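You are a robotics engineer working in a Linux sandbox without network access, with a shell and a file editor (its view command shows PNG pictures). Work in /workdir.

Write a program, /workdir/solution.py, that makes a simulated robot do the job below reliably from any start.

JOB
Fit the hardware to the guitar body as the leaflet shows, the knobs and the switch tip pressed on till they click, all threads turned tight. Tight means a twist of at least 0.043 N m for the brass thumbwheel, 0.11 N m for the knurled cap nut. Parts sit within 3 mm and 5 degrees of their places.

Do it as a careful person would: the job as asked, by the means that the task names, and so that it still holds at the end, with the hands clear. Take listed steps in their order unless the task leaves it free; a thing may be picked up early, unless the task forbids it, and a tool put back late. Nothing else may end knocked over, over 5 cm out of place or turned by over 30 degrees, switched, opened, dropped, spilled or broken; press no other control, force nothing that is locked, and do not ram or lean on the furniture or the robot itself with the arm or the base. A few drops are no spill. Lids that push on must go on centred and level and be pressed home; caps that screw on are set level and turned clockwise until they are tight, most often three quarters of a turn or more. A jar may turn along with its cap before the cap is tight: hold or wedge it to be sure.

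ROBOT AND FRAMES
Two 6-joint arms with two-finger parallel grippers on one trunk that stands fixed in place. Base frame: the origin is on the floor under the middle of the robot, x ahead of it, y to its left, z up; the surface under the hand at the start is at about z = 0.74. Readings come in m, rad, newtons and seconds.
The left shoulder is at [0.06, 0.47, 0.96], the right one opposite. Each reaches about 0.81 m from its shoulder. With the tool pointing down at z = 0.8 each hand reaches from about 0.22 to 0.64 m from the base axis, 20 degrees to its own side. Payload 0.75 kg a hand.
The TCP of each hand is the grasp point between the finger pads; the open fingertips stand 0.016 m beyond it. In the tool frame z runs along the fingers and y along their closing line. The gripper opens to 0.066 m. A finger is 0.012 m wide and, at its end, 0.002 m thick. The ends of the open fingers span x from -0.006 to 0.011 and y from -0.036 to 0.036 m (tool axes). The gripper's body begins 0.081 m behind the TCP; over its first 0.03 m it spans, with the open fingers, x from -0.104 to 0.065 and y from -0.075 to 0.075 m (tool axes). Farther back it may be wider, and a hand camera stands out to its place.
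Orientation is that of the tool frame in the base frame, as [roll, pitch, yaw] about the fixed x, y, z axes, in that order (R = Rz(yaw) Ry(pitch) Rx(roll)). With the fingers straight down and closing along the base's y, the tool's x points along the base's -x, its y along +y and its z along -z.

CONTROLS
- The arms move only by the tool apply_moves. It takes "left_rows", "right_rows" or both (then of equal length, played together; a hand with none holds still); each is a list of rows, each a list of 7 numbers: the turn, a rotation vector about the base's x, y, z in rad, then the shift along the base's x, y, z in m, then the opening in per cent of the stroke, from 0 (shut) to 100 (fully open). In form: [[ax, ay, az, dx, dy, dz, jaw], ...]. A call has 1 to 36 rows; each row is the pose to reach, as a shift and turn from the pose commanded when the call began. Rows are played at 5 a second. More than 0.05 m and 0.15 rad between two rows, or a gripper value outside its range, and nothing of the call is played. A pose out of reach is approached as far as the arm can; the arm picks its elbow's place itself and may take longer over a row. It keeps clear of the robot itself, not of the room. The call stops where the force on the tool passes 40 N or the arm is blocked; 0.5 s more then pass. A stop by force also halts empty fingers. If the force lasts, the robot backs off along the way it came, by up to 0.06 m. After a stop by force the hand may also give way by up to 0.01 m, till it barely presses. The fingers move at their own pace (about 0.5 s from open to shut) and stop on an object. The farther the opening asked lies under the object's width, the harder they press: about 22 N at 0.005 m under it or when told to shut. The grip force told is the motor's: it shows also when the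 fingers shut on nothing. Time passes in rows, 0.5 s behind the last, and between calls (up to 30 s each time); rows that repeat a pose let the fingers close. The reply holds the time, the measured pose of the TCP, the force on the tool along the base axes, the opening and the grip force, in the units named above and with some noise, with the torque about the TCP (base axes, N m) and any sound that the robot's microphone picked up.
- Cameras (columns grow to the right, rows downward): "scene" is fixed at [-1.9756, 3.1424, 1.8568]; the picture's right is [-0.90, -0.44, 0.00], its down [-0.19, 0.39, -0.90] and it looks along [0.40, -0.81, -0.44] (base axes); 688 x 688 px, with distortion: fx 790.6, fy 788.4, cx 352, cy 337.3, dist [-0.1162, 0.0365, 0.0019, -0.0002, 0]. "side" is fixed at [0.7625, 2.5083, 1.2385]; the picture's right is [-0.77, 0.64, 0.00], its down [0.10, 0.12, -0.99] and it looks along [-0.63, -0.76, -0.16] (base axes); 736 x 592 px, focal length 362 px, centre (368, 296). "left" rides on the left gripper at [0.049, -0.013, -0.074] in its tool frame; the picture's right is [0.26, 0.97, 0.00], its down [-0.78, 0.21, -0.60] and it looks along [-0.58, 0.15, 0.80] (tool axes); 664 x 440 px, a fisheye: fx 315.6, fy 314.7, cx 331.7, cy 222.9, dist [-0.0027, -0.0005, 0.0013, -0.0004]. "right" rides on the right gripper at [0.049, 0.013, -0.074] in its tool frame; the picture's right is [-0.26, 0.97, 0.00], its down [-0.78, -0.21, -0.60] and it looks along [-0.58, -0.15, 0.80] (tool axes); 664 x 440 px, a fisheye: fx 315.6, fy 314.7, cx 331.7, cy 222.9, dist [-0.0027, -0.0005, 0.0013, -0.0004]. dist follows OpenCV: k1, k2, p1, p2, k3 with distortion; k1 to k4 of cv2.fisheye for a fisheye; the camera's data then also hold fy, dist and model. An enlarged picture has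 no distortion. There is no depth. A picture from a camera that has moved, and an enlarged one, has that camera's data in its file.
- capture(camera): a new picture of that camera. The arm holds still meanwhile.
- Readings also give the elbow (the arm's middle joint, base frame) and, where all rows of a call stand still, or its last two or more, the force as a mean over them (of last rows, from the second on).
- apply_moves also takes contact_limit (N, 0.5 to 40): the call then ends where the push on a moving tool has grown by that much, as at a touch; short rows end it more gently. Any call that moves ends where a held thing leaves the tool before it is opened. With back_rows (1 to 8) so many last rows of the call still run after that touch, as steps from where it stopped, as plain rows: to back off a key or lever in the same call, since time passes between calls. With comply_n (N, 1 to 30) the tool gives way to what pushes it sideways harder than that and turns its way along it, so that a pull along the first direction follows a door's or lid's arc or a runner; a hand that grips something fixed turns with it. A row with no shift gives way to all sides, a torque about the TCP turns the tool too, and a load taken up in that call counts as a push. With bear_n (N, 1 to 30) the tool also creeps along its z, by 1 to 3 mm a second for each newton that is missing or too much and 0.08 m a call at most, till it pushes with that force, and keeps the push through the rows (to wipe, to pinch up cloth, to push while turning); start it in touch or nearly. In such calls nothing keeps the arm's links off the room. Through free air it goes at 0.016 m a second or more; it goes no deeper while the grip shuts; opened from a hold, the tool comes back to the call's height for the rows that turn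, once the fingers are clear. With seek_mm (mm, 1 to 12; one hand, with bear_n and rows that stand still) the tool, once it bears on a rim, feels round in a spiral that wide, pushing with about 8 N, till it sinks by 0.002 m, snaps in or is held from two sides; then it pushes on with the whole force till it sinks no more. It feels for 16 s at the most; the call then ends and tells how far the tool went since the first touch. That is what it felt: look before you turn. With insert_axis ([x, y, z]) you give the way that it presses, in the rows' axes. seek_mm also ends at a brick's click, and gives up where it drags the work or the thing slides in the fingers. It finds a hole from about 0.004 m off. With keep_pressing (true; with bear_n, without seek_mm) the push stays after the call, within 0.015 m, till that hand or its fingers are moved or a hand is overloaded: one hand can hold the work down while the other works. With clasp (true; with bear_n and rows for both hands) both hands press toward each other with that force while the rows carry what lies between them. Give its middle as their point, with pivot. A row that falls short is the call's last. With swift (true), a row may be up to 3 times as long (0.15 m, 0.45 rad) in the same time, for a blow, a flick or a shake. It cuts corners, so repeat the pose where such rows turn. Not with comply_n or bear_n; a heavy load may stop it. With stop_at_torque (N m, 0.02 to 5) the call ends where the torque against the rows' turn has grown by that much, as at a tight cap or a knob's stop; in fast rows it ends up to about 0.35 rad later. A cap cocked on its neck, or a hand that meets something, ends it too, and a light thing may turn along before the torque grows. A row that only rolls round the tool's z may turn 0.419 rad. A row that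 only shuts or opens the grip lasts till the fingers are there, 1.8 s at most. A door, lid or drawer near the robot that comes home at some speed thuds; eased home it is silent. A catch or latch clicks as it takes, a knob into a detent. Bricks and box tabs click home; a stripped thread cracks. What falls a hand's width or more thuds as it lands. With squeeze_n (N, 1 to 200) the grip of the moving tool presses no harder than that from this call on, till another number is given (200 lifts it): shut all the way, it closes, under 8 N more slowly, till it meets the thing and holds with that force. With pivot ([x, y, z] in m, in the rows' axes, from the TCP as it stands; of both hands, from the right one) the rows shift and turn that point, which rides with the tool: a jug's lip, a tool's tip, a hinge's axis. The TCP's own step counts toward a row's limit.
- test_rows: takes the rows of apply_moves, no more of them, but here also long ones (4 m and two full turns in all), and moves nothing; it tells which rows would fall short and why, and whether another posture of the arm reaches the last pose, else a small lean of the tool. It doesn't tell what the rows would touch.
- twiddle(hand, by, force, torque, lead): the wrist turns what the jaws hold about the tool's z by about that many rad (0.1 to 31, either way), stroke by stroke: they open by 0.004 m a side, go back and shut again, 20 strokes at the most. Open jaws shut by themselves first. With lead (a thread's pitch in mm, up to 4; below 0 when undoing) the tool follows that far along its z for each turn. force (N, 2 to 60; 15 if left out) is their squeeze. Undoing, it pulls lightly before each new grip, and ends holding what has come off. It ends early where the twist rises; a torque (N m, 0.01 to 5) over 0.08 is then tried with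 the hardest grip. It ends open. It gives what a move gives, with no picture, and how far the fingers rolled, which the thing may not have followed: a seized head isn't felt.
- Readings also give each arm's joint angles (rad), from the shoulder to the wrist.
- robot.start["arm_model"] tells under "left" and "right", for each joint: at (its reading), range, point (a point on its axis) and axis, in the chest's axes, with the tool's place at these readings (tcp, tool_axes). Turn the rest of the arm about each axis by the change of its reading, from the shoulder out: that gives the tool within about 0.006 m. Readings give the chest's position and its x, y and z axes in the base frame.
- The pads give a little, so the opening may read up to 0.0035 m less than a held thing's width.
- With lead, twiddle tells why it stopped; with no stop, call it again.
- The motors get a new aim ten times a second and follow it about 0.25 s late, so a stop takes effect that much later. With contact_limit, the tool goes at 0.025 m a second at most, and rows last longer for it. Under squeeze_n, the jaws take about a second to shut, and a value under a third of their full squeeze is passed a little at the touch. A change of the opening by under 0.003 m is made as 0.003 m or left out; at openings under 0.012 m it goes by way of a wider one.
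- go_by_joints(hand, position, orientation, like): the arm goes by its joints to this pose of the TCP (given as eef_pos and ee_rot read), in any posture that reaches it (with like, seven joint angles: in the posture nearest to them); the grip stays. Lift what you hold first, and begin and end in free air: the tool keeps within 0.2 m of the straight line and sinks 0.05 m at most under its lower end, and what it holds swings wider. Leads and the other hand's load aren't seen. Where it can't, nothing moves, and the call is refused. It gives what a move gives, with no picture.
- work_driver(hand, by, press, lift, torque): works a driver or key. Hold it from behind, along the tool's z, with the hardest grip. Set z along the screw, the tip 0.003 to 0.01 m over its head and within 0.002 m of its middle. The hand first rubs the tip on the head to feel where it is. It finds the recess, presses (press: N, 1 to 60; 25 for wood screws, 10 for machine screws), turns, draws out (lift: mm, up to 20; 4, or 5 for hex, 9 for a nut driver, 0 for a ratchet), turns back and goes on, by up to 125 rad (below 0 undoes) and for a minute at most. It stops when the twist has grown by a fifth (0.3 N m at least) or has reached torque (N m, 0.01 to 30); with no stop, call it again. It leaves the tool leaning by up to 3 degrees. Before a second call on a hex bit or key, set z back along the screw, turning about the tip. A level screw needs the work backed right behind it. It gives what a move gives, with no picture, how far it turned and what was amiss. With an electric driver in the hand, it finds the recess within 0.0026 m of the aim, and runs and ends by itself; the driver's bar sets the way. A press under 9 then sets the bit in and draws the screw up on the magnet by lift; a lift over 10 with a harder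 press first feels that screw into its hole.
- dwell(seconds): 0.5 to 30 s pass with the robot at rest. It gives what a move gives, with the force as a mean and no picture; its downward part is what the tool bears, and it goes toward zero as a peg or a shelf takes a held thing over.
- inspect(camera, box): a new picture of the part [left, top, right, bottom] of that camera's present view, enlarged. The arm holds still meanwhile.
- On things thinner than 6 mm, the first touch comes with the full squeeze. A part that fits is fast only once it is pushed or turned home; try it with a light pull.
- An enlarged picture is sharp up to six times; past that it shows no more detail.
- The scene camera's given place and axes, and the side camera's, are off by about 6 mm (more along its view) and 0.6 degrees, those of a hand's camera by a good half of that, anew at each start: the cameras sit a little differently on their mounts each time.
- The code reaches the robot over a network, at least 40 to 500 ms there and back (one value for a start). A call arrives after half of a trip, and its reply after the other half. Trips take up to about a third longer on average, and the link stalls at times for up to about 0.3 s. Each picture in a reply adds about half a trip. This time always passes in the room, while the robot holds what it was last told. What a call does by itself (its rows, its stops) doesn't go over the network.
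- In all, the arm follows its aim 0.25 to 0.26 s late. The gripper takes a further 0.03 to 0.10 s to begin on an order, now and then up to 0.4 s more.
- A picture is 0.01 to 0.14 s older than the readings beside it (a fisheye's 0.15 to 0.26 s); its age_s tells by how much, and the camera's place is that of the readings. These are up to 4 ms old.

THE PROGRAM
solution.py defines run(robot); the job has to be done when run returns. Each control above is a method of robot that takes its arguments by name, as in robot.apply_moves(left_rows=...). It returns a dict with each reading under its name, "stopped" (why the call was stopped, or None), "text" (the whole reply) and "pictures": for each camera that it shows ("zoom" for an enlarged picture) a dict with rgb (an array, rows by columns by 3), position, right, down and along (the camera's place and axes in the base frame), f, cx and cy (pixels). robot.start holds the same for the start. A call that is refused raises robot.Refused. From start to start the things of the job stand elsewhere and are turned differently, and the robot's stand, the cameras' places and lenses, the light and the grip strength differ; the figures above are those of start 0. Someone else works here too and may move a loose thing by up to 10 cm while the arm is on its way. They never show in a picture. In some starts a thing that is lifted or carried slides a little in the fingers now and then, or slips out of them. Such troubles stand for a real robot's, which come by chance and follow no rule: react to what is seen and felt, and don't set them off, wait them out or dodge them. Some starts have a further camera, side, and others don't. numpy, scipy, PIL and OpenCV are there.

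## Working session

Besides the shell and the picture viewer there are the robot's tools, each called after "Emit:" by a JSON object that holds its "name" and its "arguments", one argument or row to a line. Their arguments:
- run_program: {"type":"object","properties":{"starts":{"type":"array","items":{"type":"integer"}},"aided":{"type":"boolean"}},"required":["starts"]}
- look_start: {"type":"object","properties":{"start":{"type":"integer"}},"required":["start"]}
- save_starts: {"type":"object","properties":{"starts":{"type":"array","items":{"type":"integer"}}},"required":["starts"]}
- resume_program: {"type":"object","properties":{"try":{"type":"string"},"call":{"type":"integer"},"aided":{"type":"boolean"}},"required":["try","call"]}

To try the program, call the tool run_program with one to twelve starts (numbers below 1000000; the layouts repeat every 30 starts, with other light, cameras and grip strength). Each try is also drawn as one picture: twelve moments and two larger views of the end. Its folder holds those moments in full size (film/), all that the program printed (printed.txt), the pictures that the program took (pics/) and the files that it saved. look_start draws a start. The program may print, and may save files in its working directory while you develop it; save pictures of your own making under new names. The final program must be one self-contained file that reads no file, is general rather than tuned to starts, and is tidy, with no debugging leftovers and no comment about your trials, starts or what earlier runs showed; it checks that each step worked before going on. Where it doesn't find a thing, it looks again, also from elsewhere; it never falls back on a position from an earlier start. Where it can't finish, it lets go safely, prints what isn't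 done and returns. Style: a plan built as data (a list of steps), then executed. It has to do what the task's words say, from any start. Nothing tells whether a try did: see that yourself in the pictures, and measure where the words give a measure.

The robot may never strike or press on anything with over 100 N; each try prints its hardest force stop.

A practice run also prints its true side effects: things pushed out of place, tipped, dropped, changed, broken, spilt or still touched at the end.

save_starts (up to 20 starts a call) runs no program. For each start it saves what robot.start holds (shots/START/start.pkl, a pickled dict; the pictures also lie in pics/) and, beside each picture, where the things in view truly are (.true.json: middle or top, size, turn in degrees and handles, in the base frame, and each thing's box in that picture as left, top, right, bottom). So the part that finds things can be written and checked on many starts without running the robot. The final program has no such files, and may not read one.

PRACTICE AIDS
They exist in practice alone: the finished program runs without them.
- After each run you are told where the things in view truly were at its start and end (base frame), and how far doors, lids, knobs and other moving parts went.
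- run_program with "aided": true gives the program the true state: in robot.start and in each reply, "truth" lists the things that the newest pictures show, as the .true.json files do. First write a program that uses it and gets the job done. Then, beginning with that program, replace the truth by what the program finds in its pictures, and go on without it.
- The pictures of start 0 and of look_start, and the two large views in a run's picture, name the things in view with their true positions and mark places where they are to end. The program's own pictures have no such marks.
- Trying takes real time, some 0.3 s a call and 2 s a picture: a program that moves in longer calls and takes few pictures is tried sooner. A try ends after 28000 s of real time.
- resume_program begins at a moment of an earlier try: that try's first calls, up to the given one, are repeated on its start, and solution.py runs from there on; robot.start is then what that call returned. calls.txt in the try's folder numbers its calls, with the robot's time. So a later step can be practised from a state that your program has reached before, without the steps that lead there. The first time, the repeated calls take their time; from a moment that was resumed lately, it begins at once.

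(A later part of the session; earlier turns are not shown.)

```bash
cd /workdir; cat > summ2.py <<'E'
import json,glob,pickle,sys
import numpy as np
ab={'black pickup':'BP','cream pickup':'CP','brass thumbwheel':'tw','bridge':'BR','control knob':'kn','guitar body':'G','knurled cap nut':'nut','peg board':'PB','stop tailpiece':'TP','switch tip':'tip'}
for s in range(30):
    d=pickle.load(open(f'shots/{s}/start.pkl','rb'))
    T={}
    for f in glob.glob(f'shots/{s}/pics/*.true.json'):
        for t in json.load(open(f))['things']:
            T[(t['name'],tuple(t['centre']))]=t
    o=[]
    for k in sorted(T):
        t=T[k]
        n=ab.get(t['name'],t['name'])
        if n in('tw',): continue
        x='%s(%.2f,%.2f'%(n,t['centre'][0],t['centre'][1])
        if n in('G',): x+=',%d'%t['yaw']
        if t['tilt']: x+=' T%d'%t['tilt']
        if t['foot_top_z'][0]>0.742: x+=' z%.3f'%t['foot_top_z'][0]
        o.append(x+')')
    print(s,len(d['pictures']),' '.join(o))
E
python3 summ2.py
```

```text
0 4 BP(0.52,0.32) BR(0.34,0.09) kn(0.27,-0.36) kn(0.34,-0.05) CP(0.63,0.22) G(0.57,-0.06,-90) nut(0.41,-0.46) nut(0.50,-0.31) PB(0.51,-0.40) TP(0.64,0.35) tip(0.38,-0.33)
1 4 BP(0.50,0.47) BR(0.30,0.32) kn(0.34,-0.28) kn(0.41,-0.29) CP(0.29,0.20) nut(0.37,-0.19) nut(0.47,-0.45) TP(0.60,0.33) tip(0.52,-0.39)
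2 4 BP(0.41,0.41) BR(0.61,0.38) kn(0.46,-0.51) kn(0.62,-0.25) CP(0.56,0.29) G(0.57,-0.01,-90) nut(0.44,-0.41 T88) nut(0.68,-0.33) PB(0.50,-0.33) TP(0.70,0.43) tip(0.63,-0.43)
3 4 BP(0.48,0.38) BR(0.71,0.30) kn(0.34,-0.27) kn(0.75,-0.28) CP(0.32,0.32) G(0.57,-0.01,-90) nut(0.38,-0.40) nut(0.57,-0.45) PB(0.49,-0.33) TP(0.60,0.29) tip(0.57,-0.32)
4 4 BP(0.36,0.24) BR(0.56,0.29) kn(0.39,-0.43) kn(0.55,-0.47) CP(0.64,0.29) G(0.57,-0.01,-90) nut(0.54,-0.40 z0.750) nut(0.70,-0.30) PB(0.49,-0.34) TP(0.45,0.44) tip(0.60,-0.40)
5 4 BP(0.33,0.08) BR(0.45,0.38) kn(0.30,-0.38) kn(0.63,-0.46) CP(0.54,0.28) G(0.57,-0.06,-90) nut(0.36,-0.10) nut(0.68,-0.39) PB(0.52,-0.45) TP(0.70,0.25) tip(0.39,-0.30)
6 4 BP(0.65,0.30) BR(0.60,0.40) kn(0.38,-0.30) kn(0.64,-0.35) CP(0.48,0.28) G(0.57,-0.01,-90) nut(0.60,-0.30) nut(0.63,-0.41) PB(0.49,-0.33) TP(0.40,0.41) tip(0.69,-0.26)
7 4 BP(0.55,0.21) BR(0.41,0.34) kn(0.38,-0.32) kn(0.41,-0.26) CP(0.42,0.20) nut(0.50,-0.29) nut(0.62,-0.33) TP(0.63,0.24) tip(0.54,-0.44 T90)
8 4 BP(0.48,0.46) BR(0.31,0.16) kn(0.39,-0.22) kn(0.70,-0.32) CP(0.54,0.26) G(0.57,-0.01,-90) nut(0.43,-0.34 T88) nut(0.46,-0.46) PB(0.50,-0.34) TP(0.73,0.36)
9 4 BP(0.55,0.41) BR(0.46,0.27) kn(0.59,-0.27) kn(0.64,-0.41) CP(0.56,0.28) G(0.57,-0.01,-90) nut(0.58,-0.33) nut(0.64,-0.46) PB(0.47,-0.34) TP(0.68,0.41) tip(0.38,-0.25)
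10 4 BP(0.48,0.25) BR(0.52,0.38) kn(0.30,-0.42) kn(0.69,-0.39) CP(0.35,0.12) G(0.57,-0.01,-90) nut(0.54,-0.42 T86) nut(0.65,-0.34) PB(0.54,-0.33) TP(0.61,0.32) tip(0.62,-0.39 T89)
11 4 BP(0.50,0.28) BR(0.53,0.42) kn(0.40,-0.26) kn(0.51,-0.45) CP(0.32,0.24) G(0.57,-0.01,-90) nut(0.37,-0.09) nut(0.60,-0.43) PB(0.54,-0.32) TP(0.44,0.43) tip(0.73,-0.27)
12 4 BP(0.52,0.46) BR(0.53,0.35) kn(0.30,-0.34) kn(0.77,-0.38) CP(0.39,0.30) G(0.57,-0.01,-90) nut(0.39,-0.23) nut(0.40,-0.40) PB(0.53,-0.33) TP(0.62,0.23)
13 4 BP(0.44,0.32) BR(0.70,0.28) kn(0.67,-0.34) kn(0.67,-0.41) CP(0.55,0.27) G(0.57,-0.01,-90) nut(0.36,-0.19) nut(0.40,-0.33) PB(0.53,-0.34) TP(0.57,0.42) tip(0.42,-0.27)
14 4 BP(0.55,0.28) BR(0.42,0.27) kn(0.39,-0.12) kn(0.40,-0.37) CP(0.57,0.41) G(0.57,-0.01,-90) nut(0.38,-0.05) nut(0.40,-0.42) PB(0.51,-0.35) TP(0.63,0.26) tip(0.51,-0.26)
15 4 BP(0.64,0.34) BR(0.72,0.25) kn(0.41,-0.26) kn(0.64,-0.45) CP(0.35,0.41) G(0.57,-0.01,-90) nut(0.37,-0.38) nut(0.67,-0.32) PB(0.53,-0.32) TP(0.44,0.35) tip(0.36,-0.27)
16 4 BP(0.35,-0.03) BR(0.47,0.44) kn(0.45,-0.47) kn(0.62,-0.25) CP(0.40,0.31) G(0.57,-0.01,-90) nut(0.63,-0.40) nut(0.65,-0.24) PB(0.49,-0.34) TP(0.71,0.31)
17 4 BP(0.37,0.27) BR(0.68,0.27) kn(0.58,-0.27) kn(0.66,-0.42) CP(0.33,0.14) G(0.57,-0.01,-90) nut(0.42,-0.35 z0.750) nut(0.61,-0.43) PB(0.41,-0.34) TP(0.53,0.27) tip(0.66,-0.25)
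18 4 BP(0.52,0.37) BR(0.45,0.28) kn(0.65,-0.43) kn(0.75,-0.41) CP(0.46,0.20) G(0.57,-0.06,-90) nut(0.36,-0.36) nut(0.61,-0.38) PB(0.52,-0.42) TP(0.68,0.21) tip(0.67,-0.30)
19 4 BP(0.46,0.28) BR(0.30,0.24) kn(0.39,-0.21) kn(0.63,-0.34) CP(0.64,0.39) G(0.57,-0.01,-90) nut(0.47,-0.44) nut(0.58,-0.46) PB(0.51,-0.32) TP(0.50,0.41) tip(0.52,-0.48)
20 4 BP(0.68,0.22) BR(0.71,0.31) kn(0.28,-0.20) kn(0.77,-0.38) CP(0.59,0.43) drilled block(0.28,0.67) nut(0.44,-0.37) nut(0.49,-0.33) pickup cover(0.45,0.65) pole piece(0.28,0.62 z0.745) pole piece(0.28,0.65 z0.745) pole piece(0.28,0.71 z0.745) TP(0.49,0.24) tip(0.57,-0.31) wound coil(0.36,0.66)
21 4 BP(0.39,0.19) BR(0.61,0.28) kn(0.36,-0.18) kn(0.64,-0.30) CP(0.58,0.18) G(0.62,-0.06,-90) nut(0.48,-0.50 T86) nut(0.54,-0.37 T28 z0.748) PB(0.52,-0.41) TP(0.59,0.36) tip(0.61,-0.36)
22 4 BP(0.55,0.42) BR(0.55,0.22) kn(0.58,-0.37) kn(0.74,-0.30) CP(0.42,0.34) G(0.57,-0.01,-90) nut(0.39,-0.18) nut(0.67,-0.30) PB(0.43,-0.33) TP(0.66,0.34) tip(0.47,-0.45)
23 4 BP(0.47,0.28) BR(0.64,0.44) kn(0.62,-0.35) kn(0.64,-0.30) CP(0.35,0.25) G(0.57,-0.01,-90) nut(0.48,-0.25) PB(0.48,-0.34) TP(0.58,0.26) tip(0.64,-0.23)
24 4 BP(0.60,0.48) BR(0.69,0.26) kn(0.54,-0.28) kn(0.66,-0.34) CP(0.51,0.32) G(0.57,-0.01,-90) nut(0.38,-0.10) nut(0.56,-0.44) PB(0.40,-0.36) TP(0.36,0.34) tip(0.44,-0.33 T89 z0.747)
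25 4 BP(0.29,0.35) BR(0.46,0.28) kn(0.62,-0.31) kn(0.68,-0.47) CP(0.57,0.26) G(0.57,-0.01,-90) nut(0.39,-0.14) nut(0.66,-0.42) PB(0.50,-0.32) TP(0.32,0.13) tip(0.42,-0.37)
26 4 BP(0.32,0.29) BR(0.73,0.31) kn(0.48,-0.53) kn(0.72,-0.46) CP(0.41,0.29) G(0.57,-0.01,-90) nut(0.37,-0.37) nut(0.66,-0.38) PB(0.49,-0.34) TP(0.59,0.34) tip(0.64,-0.36)
27 4 BP(0.52,0.43) BR(0.60,0.44) kn(0.36,-0.26) kn(0.53,-0.42) CP(0.63,0.31) G(0.57,-0.01,-90) nut(0.36,-0.40) nut(0.36,-0.08) PB(0.43,-0.37) TP(0.35,0.13) tip(0.57,-0.40)
28 4 BP(0.33,0.07) BR(0.66,0.34) kn(0.37,-0.35) kn(0.66,-0.34) CP(0.41,0.45) G(0.57,-0.01,-90) nut(0.39,-0.35) nut(0.58,-0.41) PB(0.47,-0.32) TP(0.51,0.24)
29 4 BP(0.61,0.28) BR(0.66,0.36) kn(0.32,-0.25) kn(0.51,-0.25) CP(0.50,0.28) G(0.57,-0.01,-90) nut(0.37,-0.20) nut(0.41,-0.43) PB(0.51,-0.36) TP(0.77,0.35) tip(0.60,-0.41)
```

Emit:
{"name": "look_start", "arguments": {
  "start": 1
}}

```text
clock: 0.0
left_eef_pos: [0.2787, 0.0786, 1.0858]
left_ee_rot: [3.122, -0.01, 3.138]
left_ft_force: [-0.3, 0.3, -0.3]
left_torque: [0.0, 0.02, 0.02]
left_gripper_width: 0.066
left_finger_force: 0.0
left_joint angles: [1.061, 0.354, 0.0, 0.998, 0.0, 1.812, 1.056]
left_elbow: [0.1379, 0.3301, 1.221]
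right_eef_pos: [0.2985, -0.1899, 1.0886]
right_ee_rot: [-3.127, -0.01, -3.138]
right_ft_force: [-0.4, 0.0, 0.1]
right_torque: [0.0, 0.01, 0.01]
right_gripper_width: 0.066
right_finger_force: 0.0
right_joint angles: [0.866, 0.045, 0.0, 1.422, -0.002, 1.693, 0.862]
right_elbow: [0.1069, -0.4141, 1.2572]
chest position: [0.0001, -0.0, 0.9601]
chest axes: [[1.0, 0.0, 0.0], [0.0, 1.0, 0.0], [0.0, 0.0, 1.0]]
pictures: runs/003_start1/pics/000_scene.png, runs/003_start1/pics/000_right.png, runs/003_start1/pics/000_left.png, runs/003_start1/pics/000_side.png
```

View /workdir/runs/003_start1/pics/000_right.png

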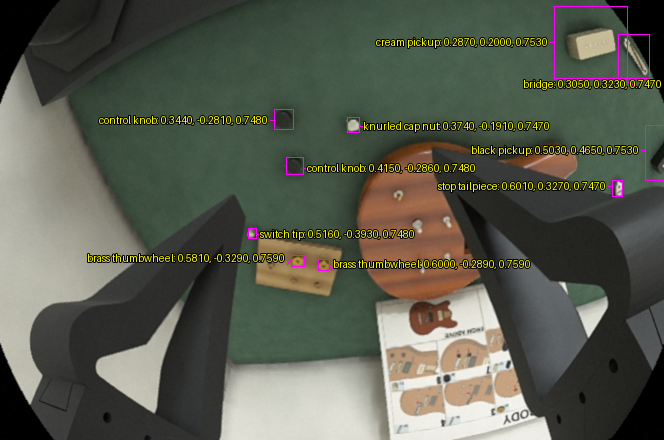

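View /workdir/runs/003_start1/pics/000_left.png

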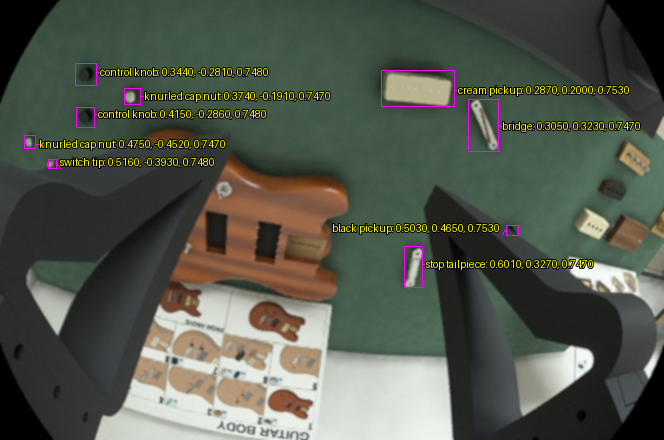

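View /workdir/runs/003_start1/pics/000_scene.png

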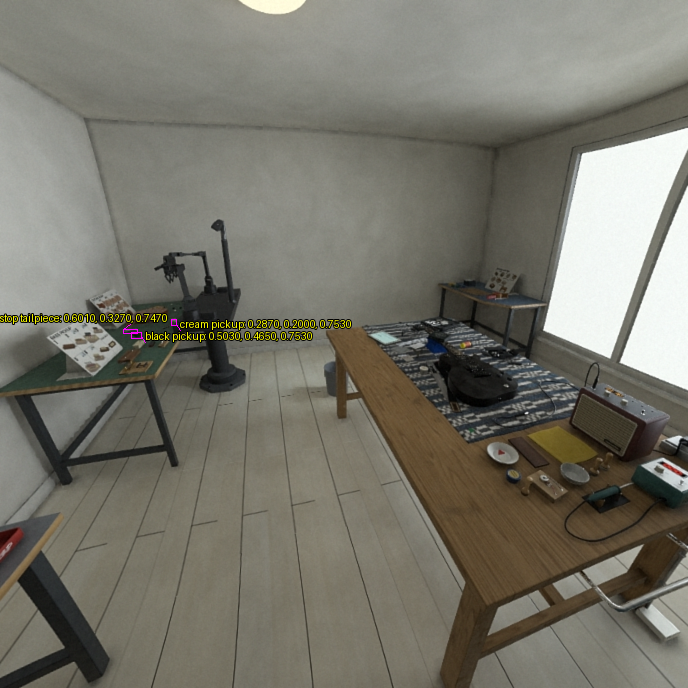

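```bash
cd /workdir; mkdir -p dev; cat > dev/base.py <<'E'
import numpy as np, cv2, pickle, time
from scipy.spatial.transform import Rotation as Rot
def rpy2R(e): return Rot.from_euler('xyz', e).as_matrix()
def R2rpy(R): return Rot.from_matrix(R).as_euler('xyz')
def rv(v): return Rot.from_rotvec(v).as_matrix()
def logR(R): return Rot.from_matrix(R).as_rotvec()
DOWN=np.diag([-1.,1.,-1.])
def Rz(a): return rv([0,0,a])
def Ry(a): return rv([0,a,0])
def Rx(a): return rv([a,0,0])
class Bot:
    def __init__(s,robot):
        s.r=robot; s.last=robot.start; s.n=0
        s.cmd={h:(np.array(s.last[h+'_eef_pos']),rpy2R(s.last[h+'_ee_rot'])) for h in('left','right')}
        s.jaw={h:100. for h in s.cmd}
    def pose(s,h): return np.array(s.last[h+'_eef_pos']),rpy2R(s.last[h+'_ee_rot'])
    def go(s,h,p,R,jaw=None,step=0.04,hold=1,**kw):
        p=np.array(p,float)
        if jaw is not None: s.jaw[h]=jaw
        p0,R0=s.cmd[h]
        w=logR(R@R0.T); d=p-p0
        n=max(1,int(np.ceil(max(np.linalg.norm(d)/step,np.linalg.norm(w)/0.14))))
        rows=[list(w*(i+1)/n)+list(d*(i+1)/n)+[s.jaw[h]] for i in range(n)]
        rows+=[rows[-1]]*hold
        t=time.time()
        s.last=s.r.apply_moves(**{h+'_rows':rows[:36]},**kw)
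        s.cmd[h]=(p,R)
        q,Q=s.pose(h)
        print('go',h,np.round(p,4),'err',np.round((q-p)*1000,1),np.round(np.degrees(logR(Q@R.T)),2),s.last['stopped'],s.last[h+'_ft_force'],list(s.last.get('pictures',{})),'t %.1f'%s.last['clock'])
        return s.last
E
cat > dev/e1.py <<'E'
def run(robot):
    b=Bot(robot)
    print([a for a in dir(robot) if not a.startswith('_')])
    b.go('left',[0.35,0.3,1.0],DOWN)
    print(b.last['text'])
    for k,v in b.last.items():
        if k not in('text','pictures'): print(k,v)
    b.go('right',[0.62,-0.10,0.98],Ry(-0.35)@DOWN)
    r=robot.capture(camera='right')
    print(r['text'])
    r=robot.inspect(camera='right',box=[230,100,530,330])
    print(r['text'])
    print({k:(v if k!='rgb' else v.shape) for k,v in r['pictures']['zoom'].items()})
    b.go('right',[0.70,-0.10,1.0],Ry(-0.5)@DOWN)
    r=robot.capture(camera='right')
    r=robot.inspect(camera='right',box=[130,0,530,300])
E
cat dev/base.py dev/e1.py > solution.py
```

```text
(no output)
```

Emit:
{"name": "run_program", "arguments": {
  "starts": [0],
  "aided": true
}}

```text
start 0: the program ran to its end; ended at 8 s after 7 calls; force stops 0; side effects: none; picture: runs/004_start0/film.png
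truly, at the start (base frame, m): cream pickup middle [0.628, 0.224, 0.753], turned -101.0 degrees; black pickup middle [0.517, 0.315, 0.753], turned -168.0 degrees; bridge middle [0.338, 0.093, 0.747], turned -95.0 degrees; stop tailpiece middle [0.641, 0.348, 0.747], turned -99.0 degrees; brass thumbwheel middle [0.493, -0.351, 0.759], turned 71.0 degrees; brass thumbwheel middle [0.478, -0.393, 0.759], turned 71.0 degrees; knurled cap nut middle [0.504, -0.31, 0.747], turned 20.0 degrees; knurled cap nut middle [0.413, -0.457, 0.747], turned 167.0 degrees; control knob middle [0.345, -0.047, 0.748], turned -85.0 degrees; control knob middle [0.268, -0.365, 0.748], turned 123.0 degrees; switch tip middle [0.383, -0.33, 0.748], turned -128.0 degrees; peg board middle [0.507, -0.403, 0.75], turned -109.0 degrees; guitar body middle [0.568, -0.064, 0.773], turned -90.0 degrees
truly, at the end (base frame, m): cream pickup middle [0.628, 0.224, 0.753], turned -101.0 degrees; black pickup middle [0.517, 0.315, 0.753], turned -168.0 degrees; bridge middle [0.338, 0.093, 0.747], turned -95.0 degrees; stop tailpiece middle [0.641, 0.348, 0.747], turned -99.0 degrees; brass thumbwheel middle [0.493, -0.351, 0.759], turned 71.0 degrees; brass thumbwheel middle [0.478, -0.393, 0.759], turned 71.0 degrees; knurled cap nut middle [0.504, -0.31, 0.747], turned 20.0 degrees; knurled cap nut middle [0.413, -0.457, 0.747], turned 167.0 degrees; control knob middle [0.345, -0.047, 0.748], turned -85.0 degrees; control knob middle [0.268, -0.365, 0.748], turned 123.0 degrees; switch tip middle [0.383, -0.33, 0.748], turned -128.0 degrees; guitar body middle [0.568, -0.064, 0.773], turned -90.0 degrees; leaflet middle [0.846, -0.091, 0.873], turned -91.0 degrees; peg board middle [0.507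, -0.403, 0.75], turned -109.0 degrees; pole piece middle [0.225, 0.623, 0.758], turned 90.0 degrees; pickup cover middle [0.4, 0.65, 0.752], turned -93.0 degrees
, 0.093, 0.747], 'size': [0.014, 0.088, 0.014], 'yaw': -95.0, 'tilt': 0, 'foot_top_z': [0.74, 0.753]}, {'name': 'stop tailpiece', 'centre': [0.641, 0.348, 0.747], 'size': [0.018, 0.102, 0.015], 'yaw': -99.0, 'tilt': 0, 'foot_top_z': [0.74, 0.755]}, {'name': 'brass thumbwheel', 'centre': [0.493, -0.351, 0.759], 'size': [0.019, 0.019, 0.007], 'yaw': 71.0, 'tilt': 0, 'foot_top_z': [0.756, 0.763]}, {'name': 'brass thumbwheel', 'centre': [0.478, -0.393, 0.759], 'size': [0.019, 0.019, 0.007], 'yaw': 71.0, 'tilt': 0, 'foot_top_z': [0.756, 0.763]}, {'name': 'knurled cap nut', 'centre': [0.504, -0.31, 0.747], 'size': [0.018, 0.018, 0.014], 'yaw': 20.0, 'tilt': 0, 'foot_top_z': [0.74, 0.753]}, {'name': 'knurled cap nut', 'centre': [0.413, -0.457, 0.747], 'size': [0.018, 0.018, 0.014], 'yaw': 167.0, 'tilt': 0, 'foot_top_z': [0.74, 0.753]}, {'name': 'control knob', 'centre': [0.345, -0.047, 0.748], 'size': [0.023, 0.023, 0.017], 'yaw': -85.0, 'tilt': 0, 'foot_top_z': [0.74, 0.757]}, {'name': 'control knob', 'centre': [0.268, -0.365, 0.748], 'size': [0.023, 0.023, 0.017], 'yaw': 123.0, 'tilt': 0, 'foot_top_z': [0.74, 0.757]}, {'name': 'switch tip', 'centre': [0.383, -0.33, 0.748], 'size': [0.011, 0.011, 0.017], 'yaw': -128.0, 'tilt': 0, 'foot_top_z': [0.74, 0.757]}, {'name': 'peg board', 'centre': [0.507, -0.403, 0.75], 'size': [0.144, 0.116, 0.02], 'yaw': -109.0, 'tilt': 0, 'foot_top_z': [0.74, 0.76]}, {'name': 'guitar body', 'centre': [0.568, -0.064, 0.773], 'size': [0.408, 0.296, 0.066], 'yaw': -90.0, 'tilt': 0, 'foot_top_z': [0.74, 0.806]}, {'name': 'pole piece', 'centre': [0.225, 0.623, 0.758], 'size': [0.008, 0.008, 0.026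], 'yaw': 90.0, 'tilt': 0, 'foot_top_z': [0.745, 0.771]}, {'name': 'pickup cover', 'centre': [0.4, 0.65, 0.752], 'size': [0.097, 0.043, 0.024], 'yaw': -93.0, 'tilt': 0, 'foot_top_z': [0.74, 0.764]}, {'name': 'wound coil', 'centre': [0.31, 0.655, 0.747], 'size': [0.091, 0.032, 0.014], 'yaw': -86.0, 'tilt': 0, 'foot_top_z': [0.74, 0.754]}]
go right [ 0.62 -0.1   0.98] err [-46.2 -47.8   9.1] [-0.41  4.76 -0.22] None [-2.2, -2.8, 0.6] [] t 4.7
taken
1.86 times; it has an f, cx and cy of its own
{'position': array([ 0.5081, -0.1334,  1.0485]), 'right': array([0.249 , 0.9665, 0.0616]), 'down': array([ 0.589 , -0.2016,  0.7826]), 'along': array([ 0.7688, -0.1585, -0.6195]), 'f': 587.4, 'cx': 207.4, 'cy': 352.2, 'age_s': 0.232, 'rgb': (664, 664, 3)}
go right [ 0.7 -0.1  1. ] err [-125.9  -47.4   -9. ] [-0.3  13.06 -0.1 ] None [-0.5, 0.0, -0.2] [] t 6.7
```

```bash
cd /workdir; ls -R runs/004_start0; cat runs/004_start0/calls.txt; cut -c1-600 runs/004_start0/printed.txt
```

```text
runs/004_start0:
calls.txt
film
film.png
pics
printed.txt
solution.py

runs/004_start0/film:
00_0s.png
01_0s.png
02_0s.png
03_5s.png
04_5s.png
05_5s.png
06_5s.png
07_5s.png
08_5s.png
09_8s.png
10_8s.png
11_8s.png

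runs/004_start0/pics:
000_left.json
000_left.png
000_right.json
000_right.png
000_scene.json
000_scene.png
000_side.json
000_side.png
003_right.json
003_right.png
005_zoom.json
005_zoom.png
007_right.json
007_right.png
008_zoom.json
008_zoom.png
1 2.5 s apply_moves
2 4.7 s apply_moves
3 5.0 s capture
4 5.5 s inspect
5 6.7 s apply_moves
6 7.0 s capture
7 7.4 s inspect
['Refused', 'start']
go left [0.35 0.3  1.  ] err [-0.2 -2.   4.1] [-0.32  0.51  0.32] None [3.4, -2.2, 0.3] [] t 2.5
clock: 2.5
left_eef_pos: [0.3498, 0.298, 1.0041]
left_ee_rot: [-3.136, -0.009, -3.136]
left_ft_force: [3.4, -2.2, 0.3]
left_torque: [0.07, 0.01, 0.1]
left_gripper_width: 0.066
left_finger_force: 0.0
left_joint angles: [0.531, -0.052, 0.0, 1.82, 0.01, 1.379, 0.532]
left_elbow: [0.0981, 0.448, 1.2631]
right_eef_pos: [0.4017, -0.3181, 1.0511]
right_ee_rot: [-3.133, -0.019, -3.14]
right_ft_force: [-0.4, -0.6, -0.3]
right_torque: [0.01, -0.04, 0.0]
right_gripper_width: 0.066
right_finger_force: 0.0
right_joint angles: [0.417, 0.063, 0.0, 1.524, 0.0, 1.576, 0.415]
right_elbow: [0.1321, -0.4379, 1.2559]
left joints allow a turn about the tool's z of: [3.491, -2.443]
chest position: [0.0, -0.0001, 0.9598]
chest axes: [[1.0, 0.0, 0.0], [0.0, 1.0, 0.0], [0.0, 0.0, 1.0]]
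stopped None
clock 2.5
left_eef_pos [0.3498, 0.298, 1.0041]
left_ee_rot [-3.136, -0.009, -3.136]
left_ft_force [3.4, -2.2, 0.3]
left_torque [0.07, 0.01, 0.1]
left_gripper_width 0.066
left_finger_force 0.0
left_joint angles [0.531, -0.052, 0.0, 1.82, 0.01, 1.379, 0.532]
left_elbow [0.0981, 0.448, 1.2631]
right_eef_pos [0.4017, -0.3181, 1.0511]
right_ee_rot [-3.133, -0.019, -3.14]
right_ft_force [-0.4, -0.6, -0.3]
right_torque [0.01, -0.04, 0.0]
right_gripper_width 0.066
right_finger_force 0.0
right_joint angles [0.417, 0.063, 0.0, 1.524, 0.0, 1.576, 0.415]
right_elbow [0.1321, -0.4379, 1.2559]
left joints allow a turn about the tool's z of [3.491, -2.443]
chest position [0.0, -0.0001, 0.9598]
chest axes [[1.0, 0.0, 0.0], [0.0, 1.0, 0.0], [0.0, 0.0, 1.0]]
truth [{'name': 'cream pickup', 'centre': [0.628, 0.224, 0.753], 'size': [0.035, 0.086, 0.026], 'yaw': -101.0, 'tilt': 0, 'foot_top_z': [0.74, 0.766]}, {'name': 'black pickup', 'centre': [0.517, 0.315, 0.753], 'size': [0.035, 0.086, 0.026], 'yaw': -168.0, 'tilt': 0, 'foot_top_z': [0.74, 0.766]}, {'name': 'bridge', 'centre': [0.338, 0.093, 0.747], 'size': [0.014, 0.088, 0.014], 'yaw': -95.0, 'tilt': 0, 'foot_top_z': [0.74, 0.753]}, {'name': 'stop tailpiece', 'centre': [0.641, 0.348, 0.747], 'size': [0.018, 0.102, 0.015], 'yaw': -99.0, 'tilt': 0, 'foot_top_z': [0.74, 0.755]}, {'name': 'brass thu
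go right [ 0.62 -0.1   0.98] err [-46.2 -47.8   9.1] [-0.41  4.76 -0.22] None [-2.2, -2.8, 0.6] [] t 4.7
taken
1.86 times; it has an f, cx and cy of its own
{'position': array([ 0.5081, -0.1334,  1.0485]), 'right': array([0.249 , 0.9665, 0.0616]), 'down': array([ 0.589 , -0.2016,  0.7826]), 'along': array([ 0.7688, -0.1585, -0.6195]), 'f': 587.4, 'cx': 207.4, 'cy': 352.2, 'age_s': 0.232, 'rgb': (664, 664, 3)}
go right [ 0.7 -0.1  1. ] err [-125.9  -47.4   -9. ] [-0.3  13.06 -0.1 ] None [-0.5, 0.0, -0.2] [] t 6.7
```

View /workdir/runs/004_start0/film.png

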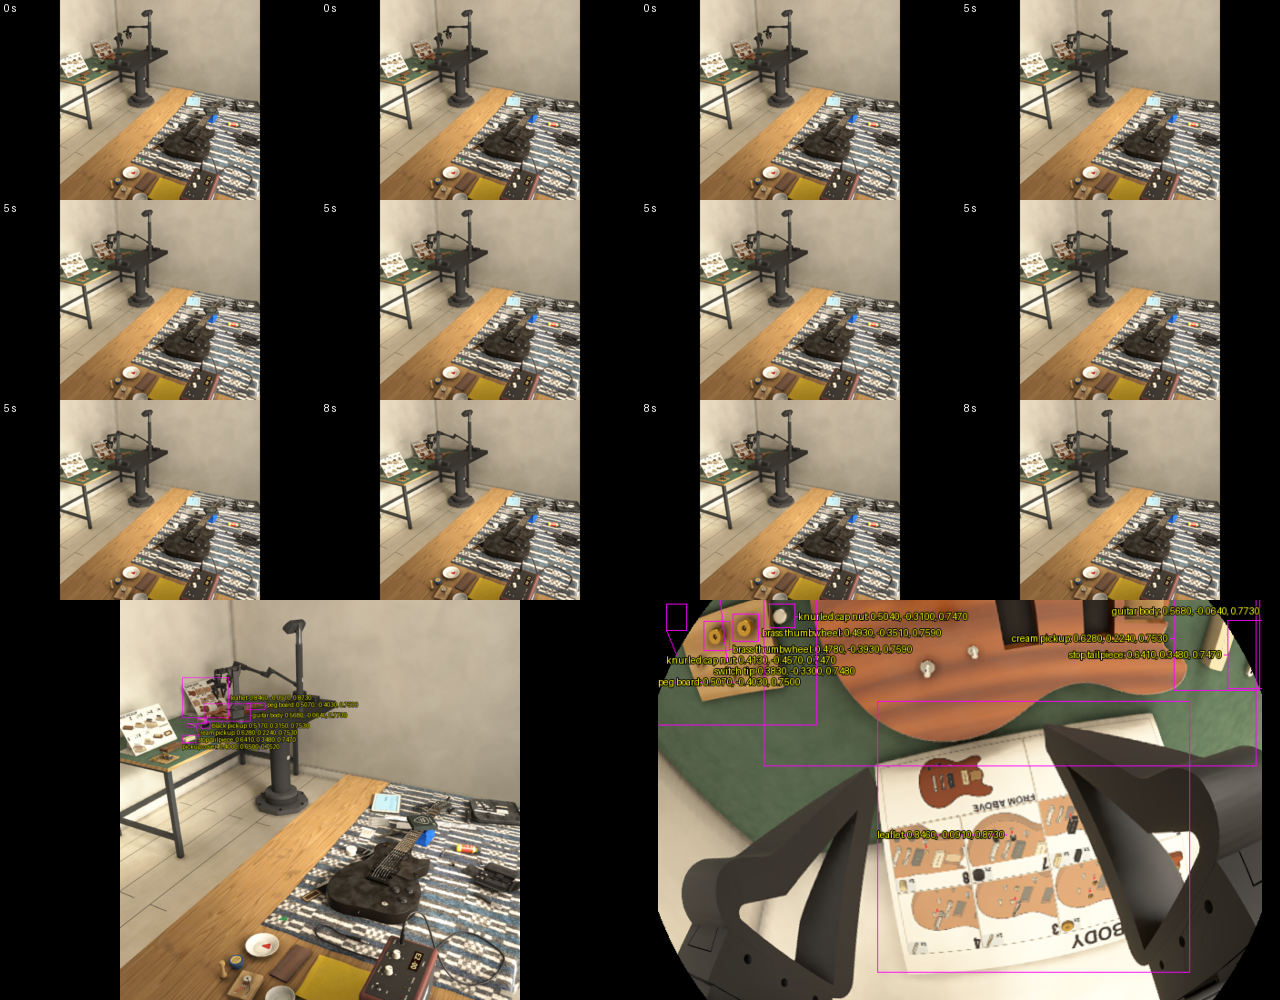

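```bash
cd /workdir; cat > dev/e1.py <<'E'
def run(robot):
    b=Bot(robot)
    b.go('left',[0.35,0.3,1.0],DOWN)
    b.go('right',[0.62,-0.10,0.98],Ry(-0.9)@DOWN)
    r=robot.capture(camera='right')
    r=robot.inspect(camera='right',box=[200,0,480,260])
    b.go('right',[0.68,-0.10,0.97],Ry(-1.1)@DOWN)
    r=robot.capture(camera='right')
    r=robot.inspect(camera='right',box=[130,0,330,200])
    r=robot.inspect(camera='right',box=[280,0,480,200])
    r=robot.inspect(camera='right',box=[420,0,620,200])
    r=robot.inspect(camera='right',box=[230,100,430,300])
E
cat dev/base.py dev/e1.py > solution.py
```

```text
(no output)
```

Emit:
{"name": "run_program", "arguments": {
  "starts": [0]
}}

```text
start 0: the program ran to its end; ended at 10 s after 10 calls; force stops 0; side effects: none; picture: runs/005_start0/film.png
truly, at the start (base frame, m): cream pickup middle [0.628, 0.224, 0.753], turned -101.0 degrees; black pickup middle [0.517, 0.315, 0.753], turned -168.0 degrees; bridge middle [0.338, 0.093, 0.747], turned -95.0 degrees; stop tailpiece middle [0.641, 0.348, 0.747], turned -99.0 degrees; brass thumbwheel middle [0.493, -0.351, 0.759], turned 71.0 degrees; brass thumbwheel middle [0.478, -0.393, 0.759], turned 71.0 degrees; knurled cap nut middle [0.504, -0.31, 0.747], turned 20.0 degrees; knurled cap nut middle [0.413, -0.457, 0.747], turned 167.0 degrees; control knob middle [0.345, -0.047, 0.748], turned -85.0 degrees; control knob middle [0.268, -0.365, 0.748], turned 123.0 degrees; switch tip middle [0.383, -0.33, 0.748], turned -128.0 degrees; peg board middle [0.507, -0.403, 0.75], turned -109.0 degrees; guitar body middle [0.568, -0.064, 0.773], turned -90.0 degrees
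truly, at the end (base frame, m): cream pickup middle [0.628, 0.224, 0.753], turned -101.0 degrees; black pickup middle [0.517, 0.315, 0.753], turned -168.0 degrees; bridge middle [0.338, 0.093, 0.747], turned -95.0 degrees; stop tailpiece middle [0.641, 0.348, 0.747], turned -99.0 degrees; brass thumbwheel middle [0.493, -0.351, 0.759], turned 71.0 degrees; brass thumbwheel middle [0.478, -0.393, 0.759], turned 71.0 degrees; knurled cap nut middle [0.504, -0.31, 0.747], turned 20.0 degrees; knurled cap nut middle [0.413, -0.457, 0.747], turned 167.0 degrees; control knob middle [0.345, -0.047, 0.748], turned -85.0 degrees; control knob middle [0.268, -0.365, 0.748], turned 123.0 degrees; switch tip middle [0.383, -0.33, 0.748], turned -128.0 degrees; leaflet middle [0.846, -0.091, 0.873], turned -91.0 degrees; guitar body middle [0.568, -0.064, 0.773], turned -90.0 degrees; peg board middle [0.507, -0.403, 0.75], turned -109.0 degrees; pole piece middle [0.225, 0.623, 0.758], turned 90.0 degrees; pickup cover middle [0.4, 0.65, 0.752], turned -93.0 degrees
go left [0.35 0.3  1.  ] err [-0.5 -2.2  4.8] [-0.38  0.17  0.32] None [3.4, -2.2, 0.3] [] t 2.4
go right [ 0.62 -0.1   0.98] err [-1.5 -4.1 -9.4] [-0.89  0.62  0.14] None [-5.1, -4.5, 0.2] [] t 5.0
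go right [ 0.68 -0.1   0.97] err [ -2.2  -2.8 -10.7] [-1.03  0.72  0.42] None [-5.5, -4.7, 1.0] [] t 7.3
```

```bash
cd /workdir; ls runs/005_start0/pics; python3 -c "
from PIL import Image
import glob
fs=sorted(glob.glob('runs/005_start0/pics/*.png'))
fs=[f for f in fs if '000_' not in f]
ims=[Image.open(f).rotate(180) for f in fs]
W=Image.new('RGB',(664*3,664*3))
for i,m in enumerate(ims): W.paste(m,(664*(i%3),664*(i//3)))
W.save('/tmp/a.png')
"
```

```text
000_left.json
000_left.png
000_right.json
000_right.png
000_scene.json
000_scene.png
000_side.json
000_side.png
004_right.json
004_right.png
005_zoom.json
005_zoom.png
007_right.json
007_right.png
008_zoom.json
008_zoom.png
009_zoom.json
009_zoom.png
010_zoom.json
010_zoom.png
011_zoom.json
011_zoom.png
```

View /tmp/a.png

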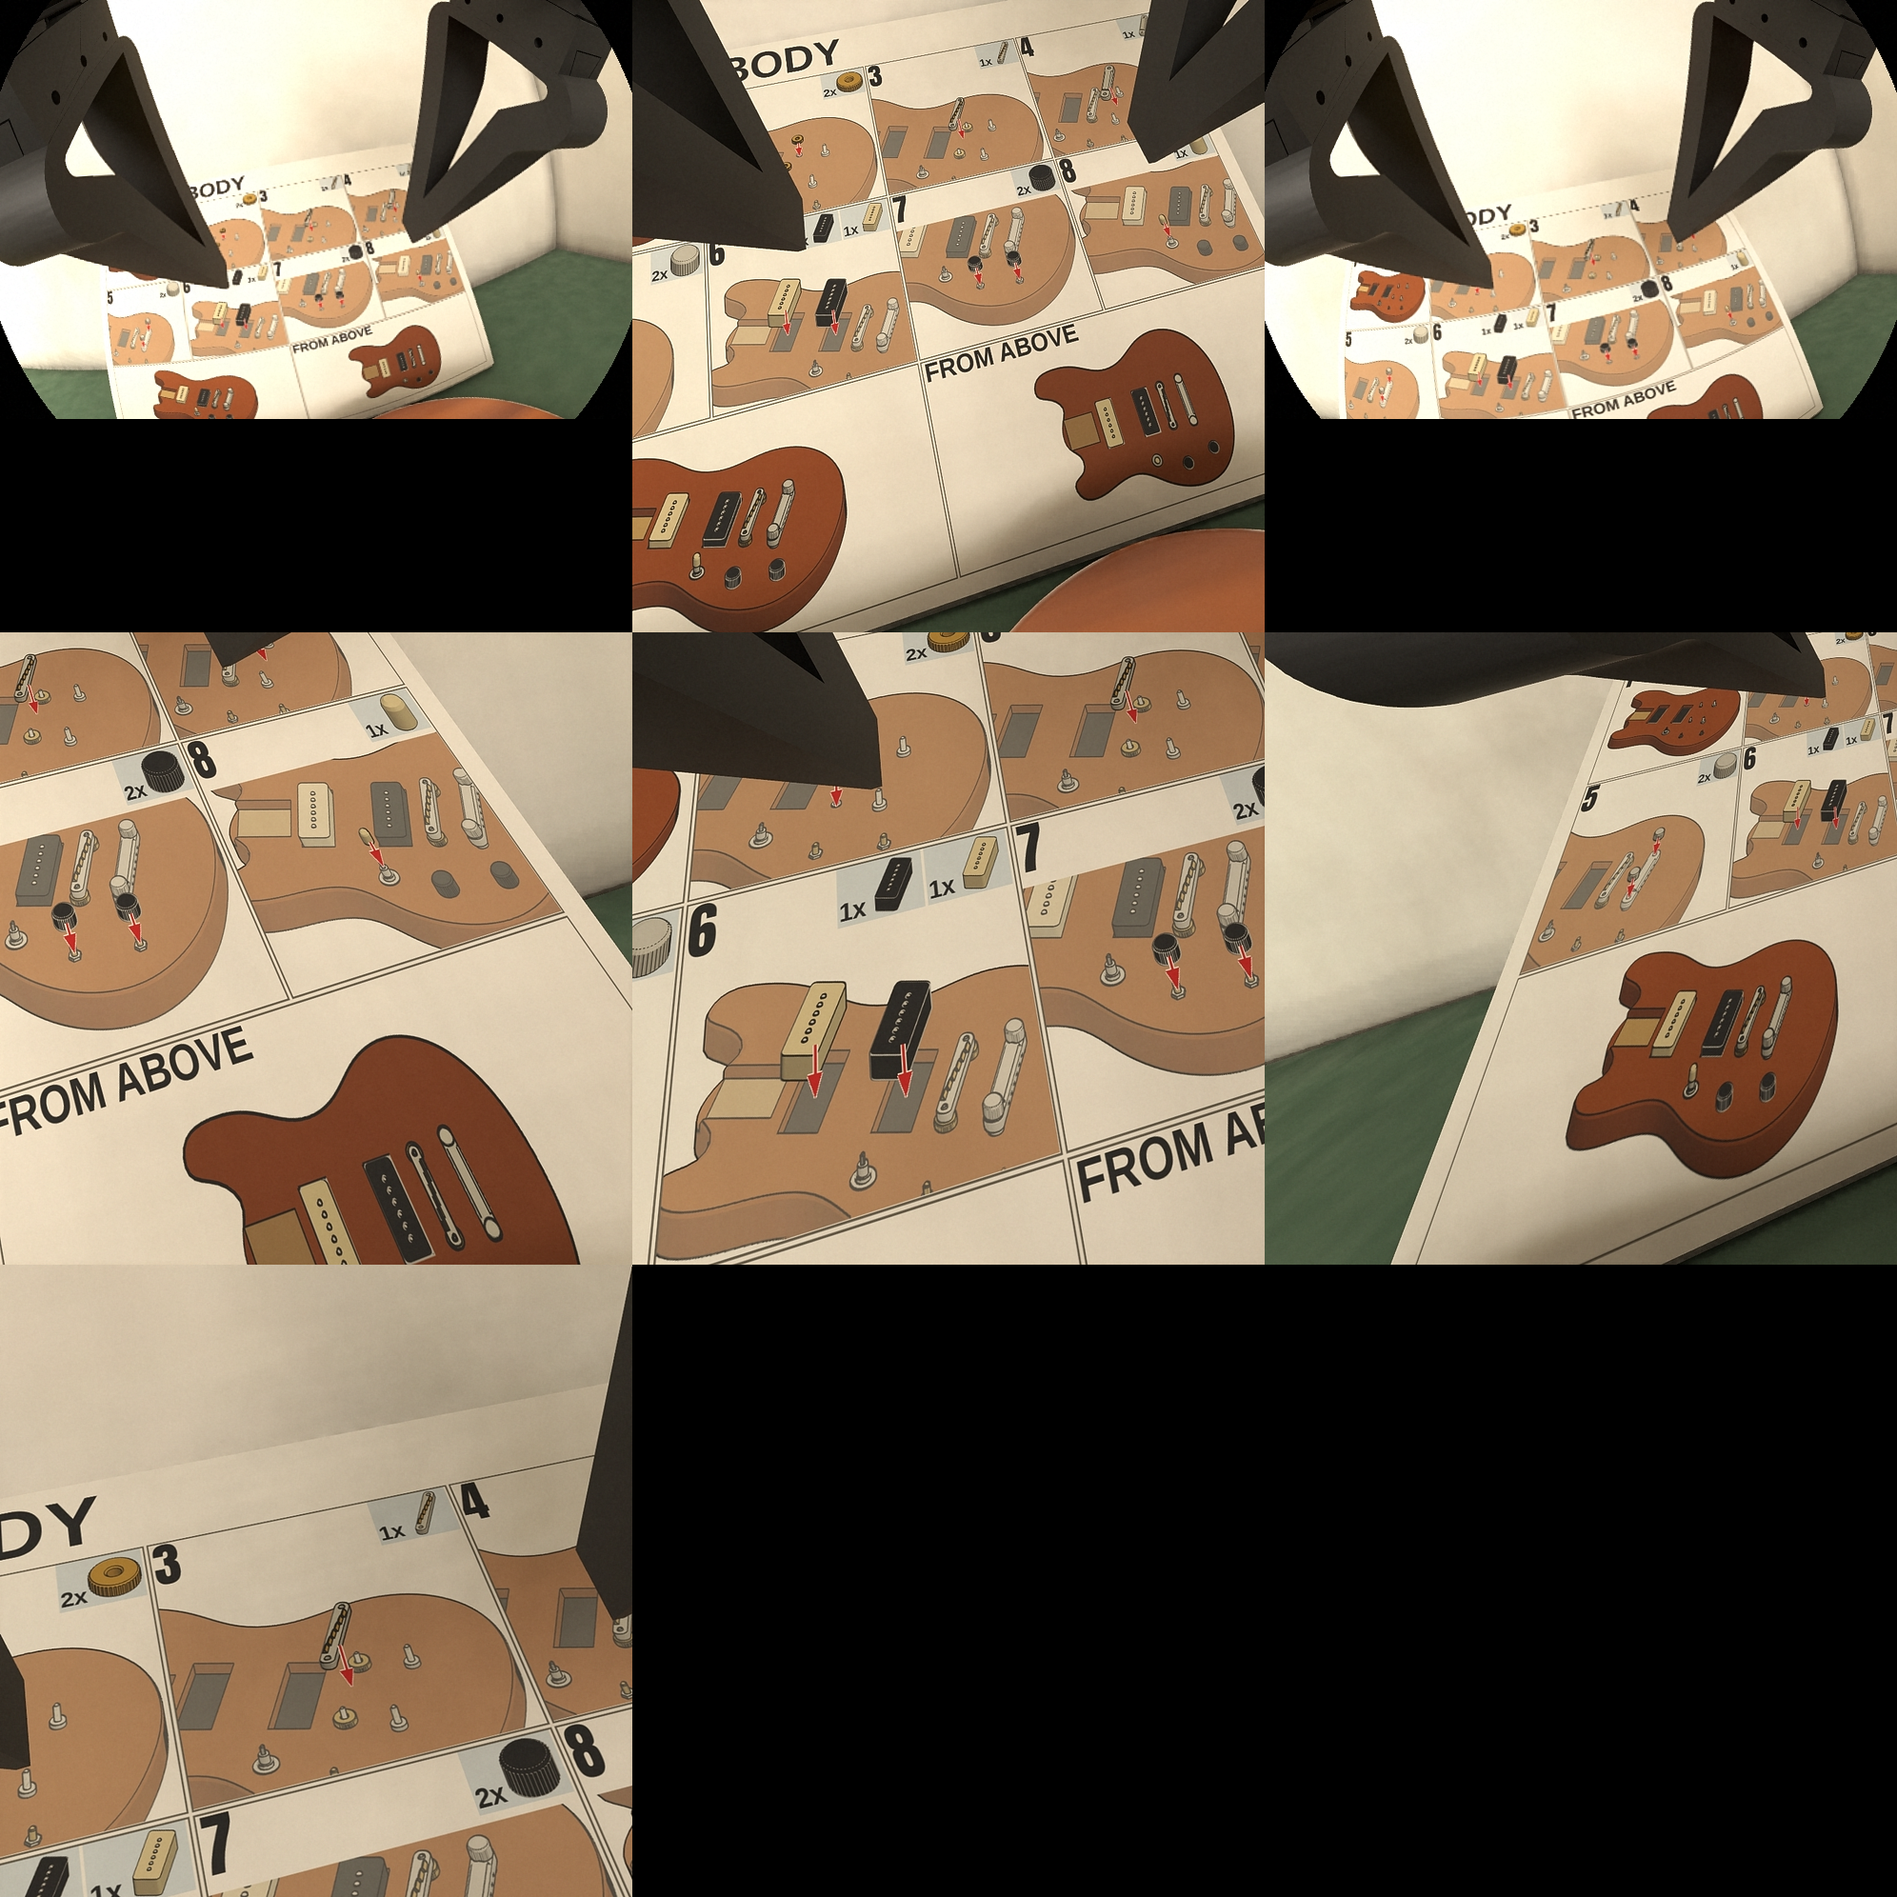

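```bash
cd /workdir; python3 -c "
from PIL import Image, ImageDraw
for k,cam in enumerate(['right','left']):
  for j in range(3):
    W=Image.new('RGB',(664*3,440*4))
    for i in range(10):
        s=j*10+i
        m=Image.open(f'shots/{s}/pics/000_{cam}.png').convert('RGB').rotate(180)
        ImageDraw.Draw(m).text((5,5),str(s),fill='yellow')
        W.paste(m,(664*(i%3),440*(i//3)))
    W.save(f'/tmp/{cam}{j}.png')
"
```

```text
(no output)
```

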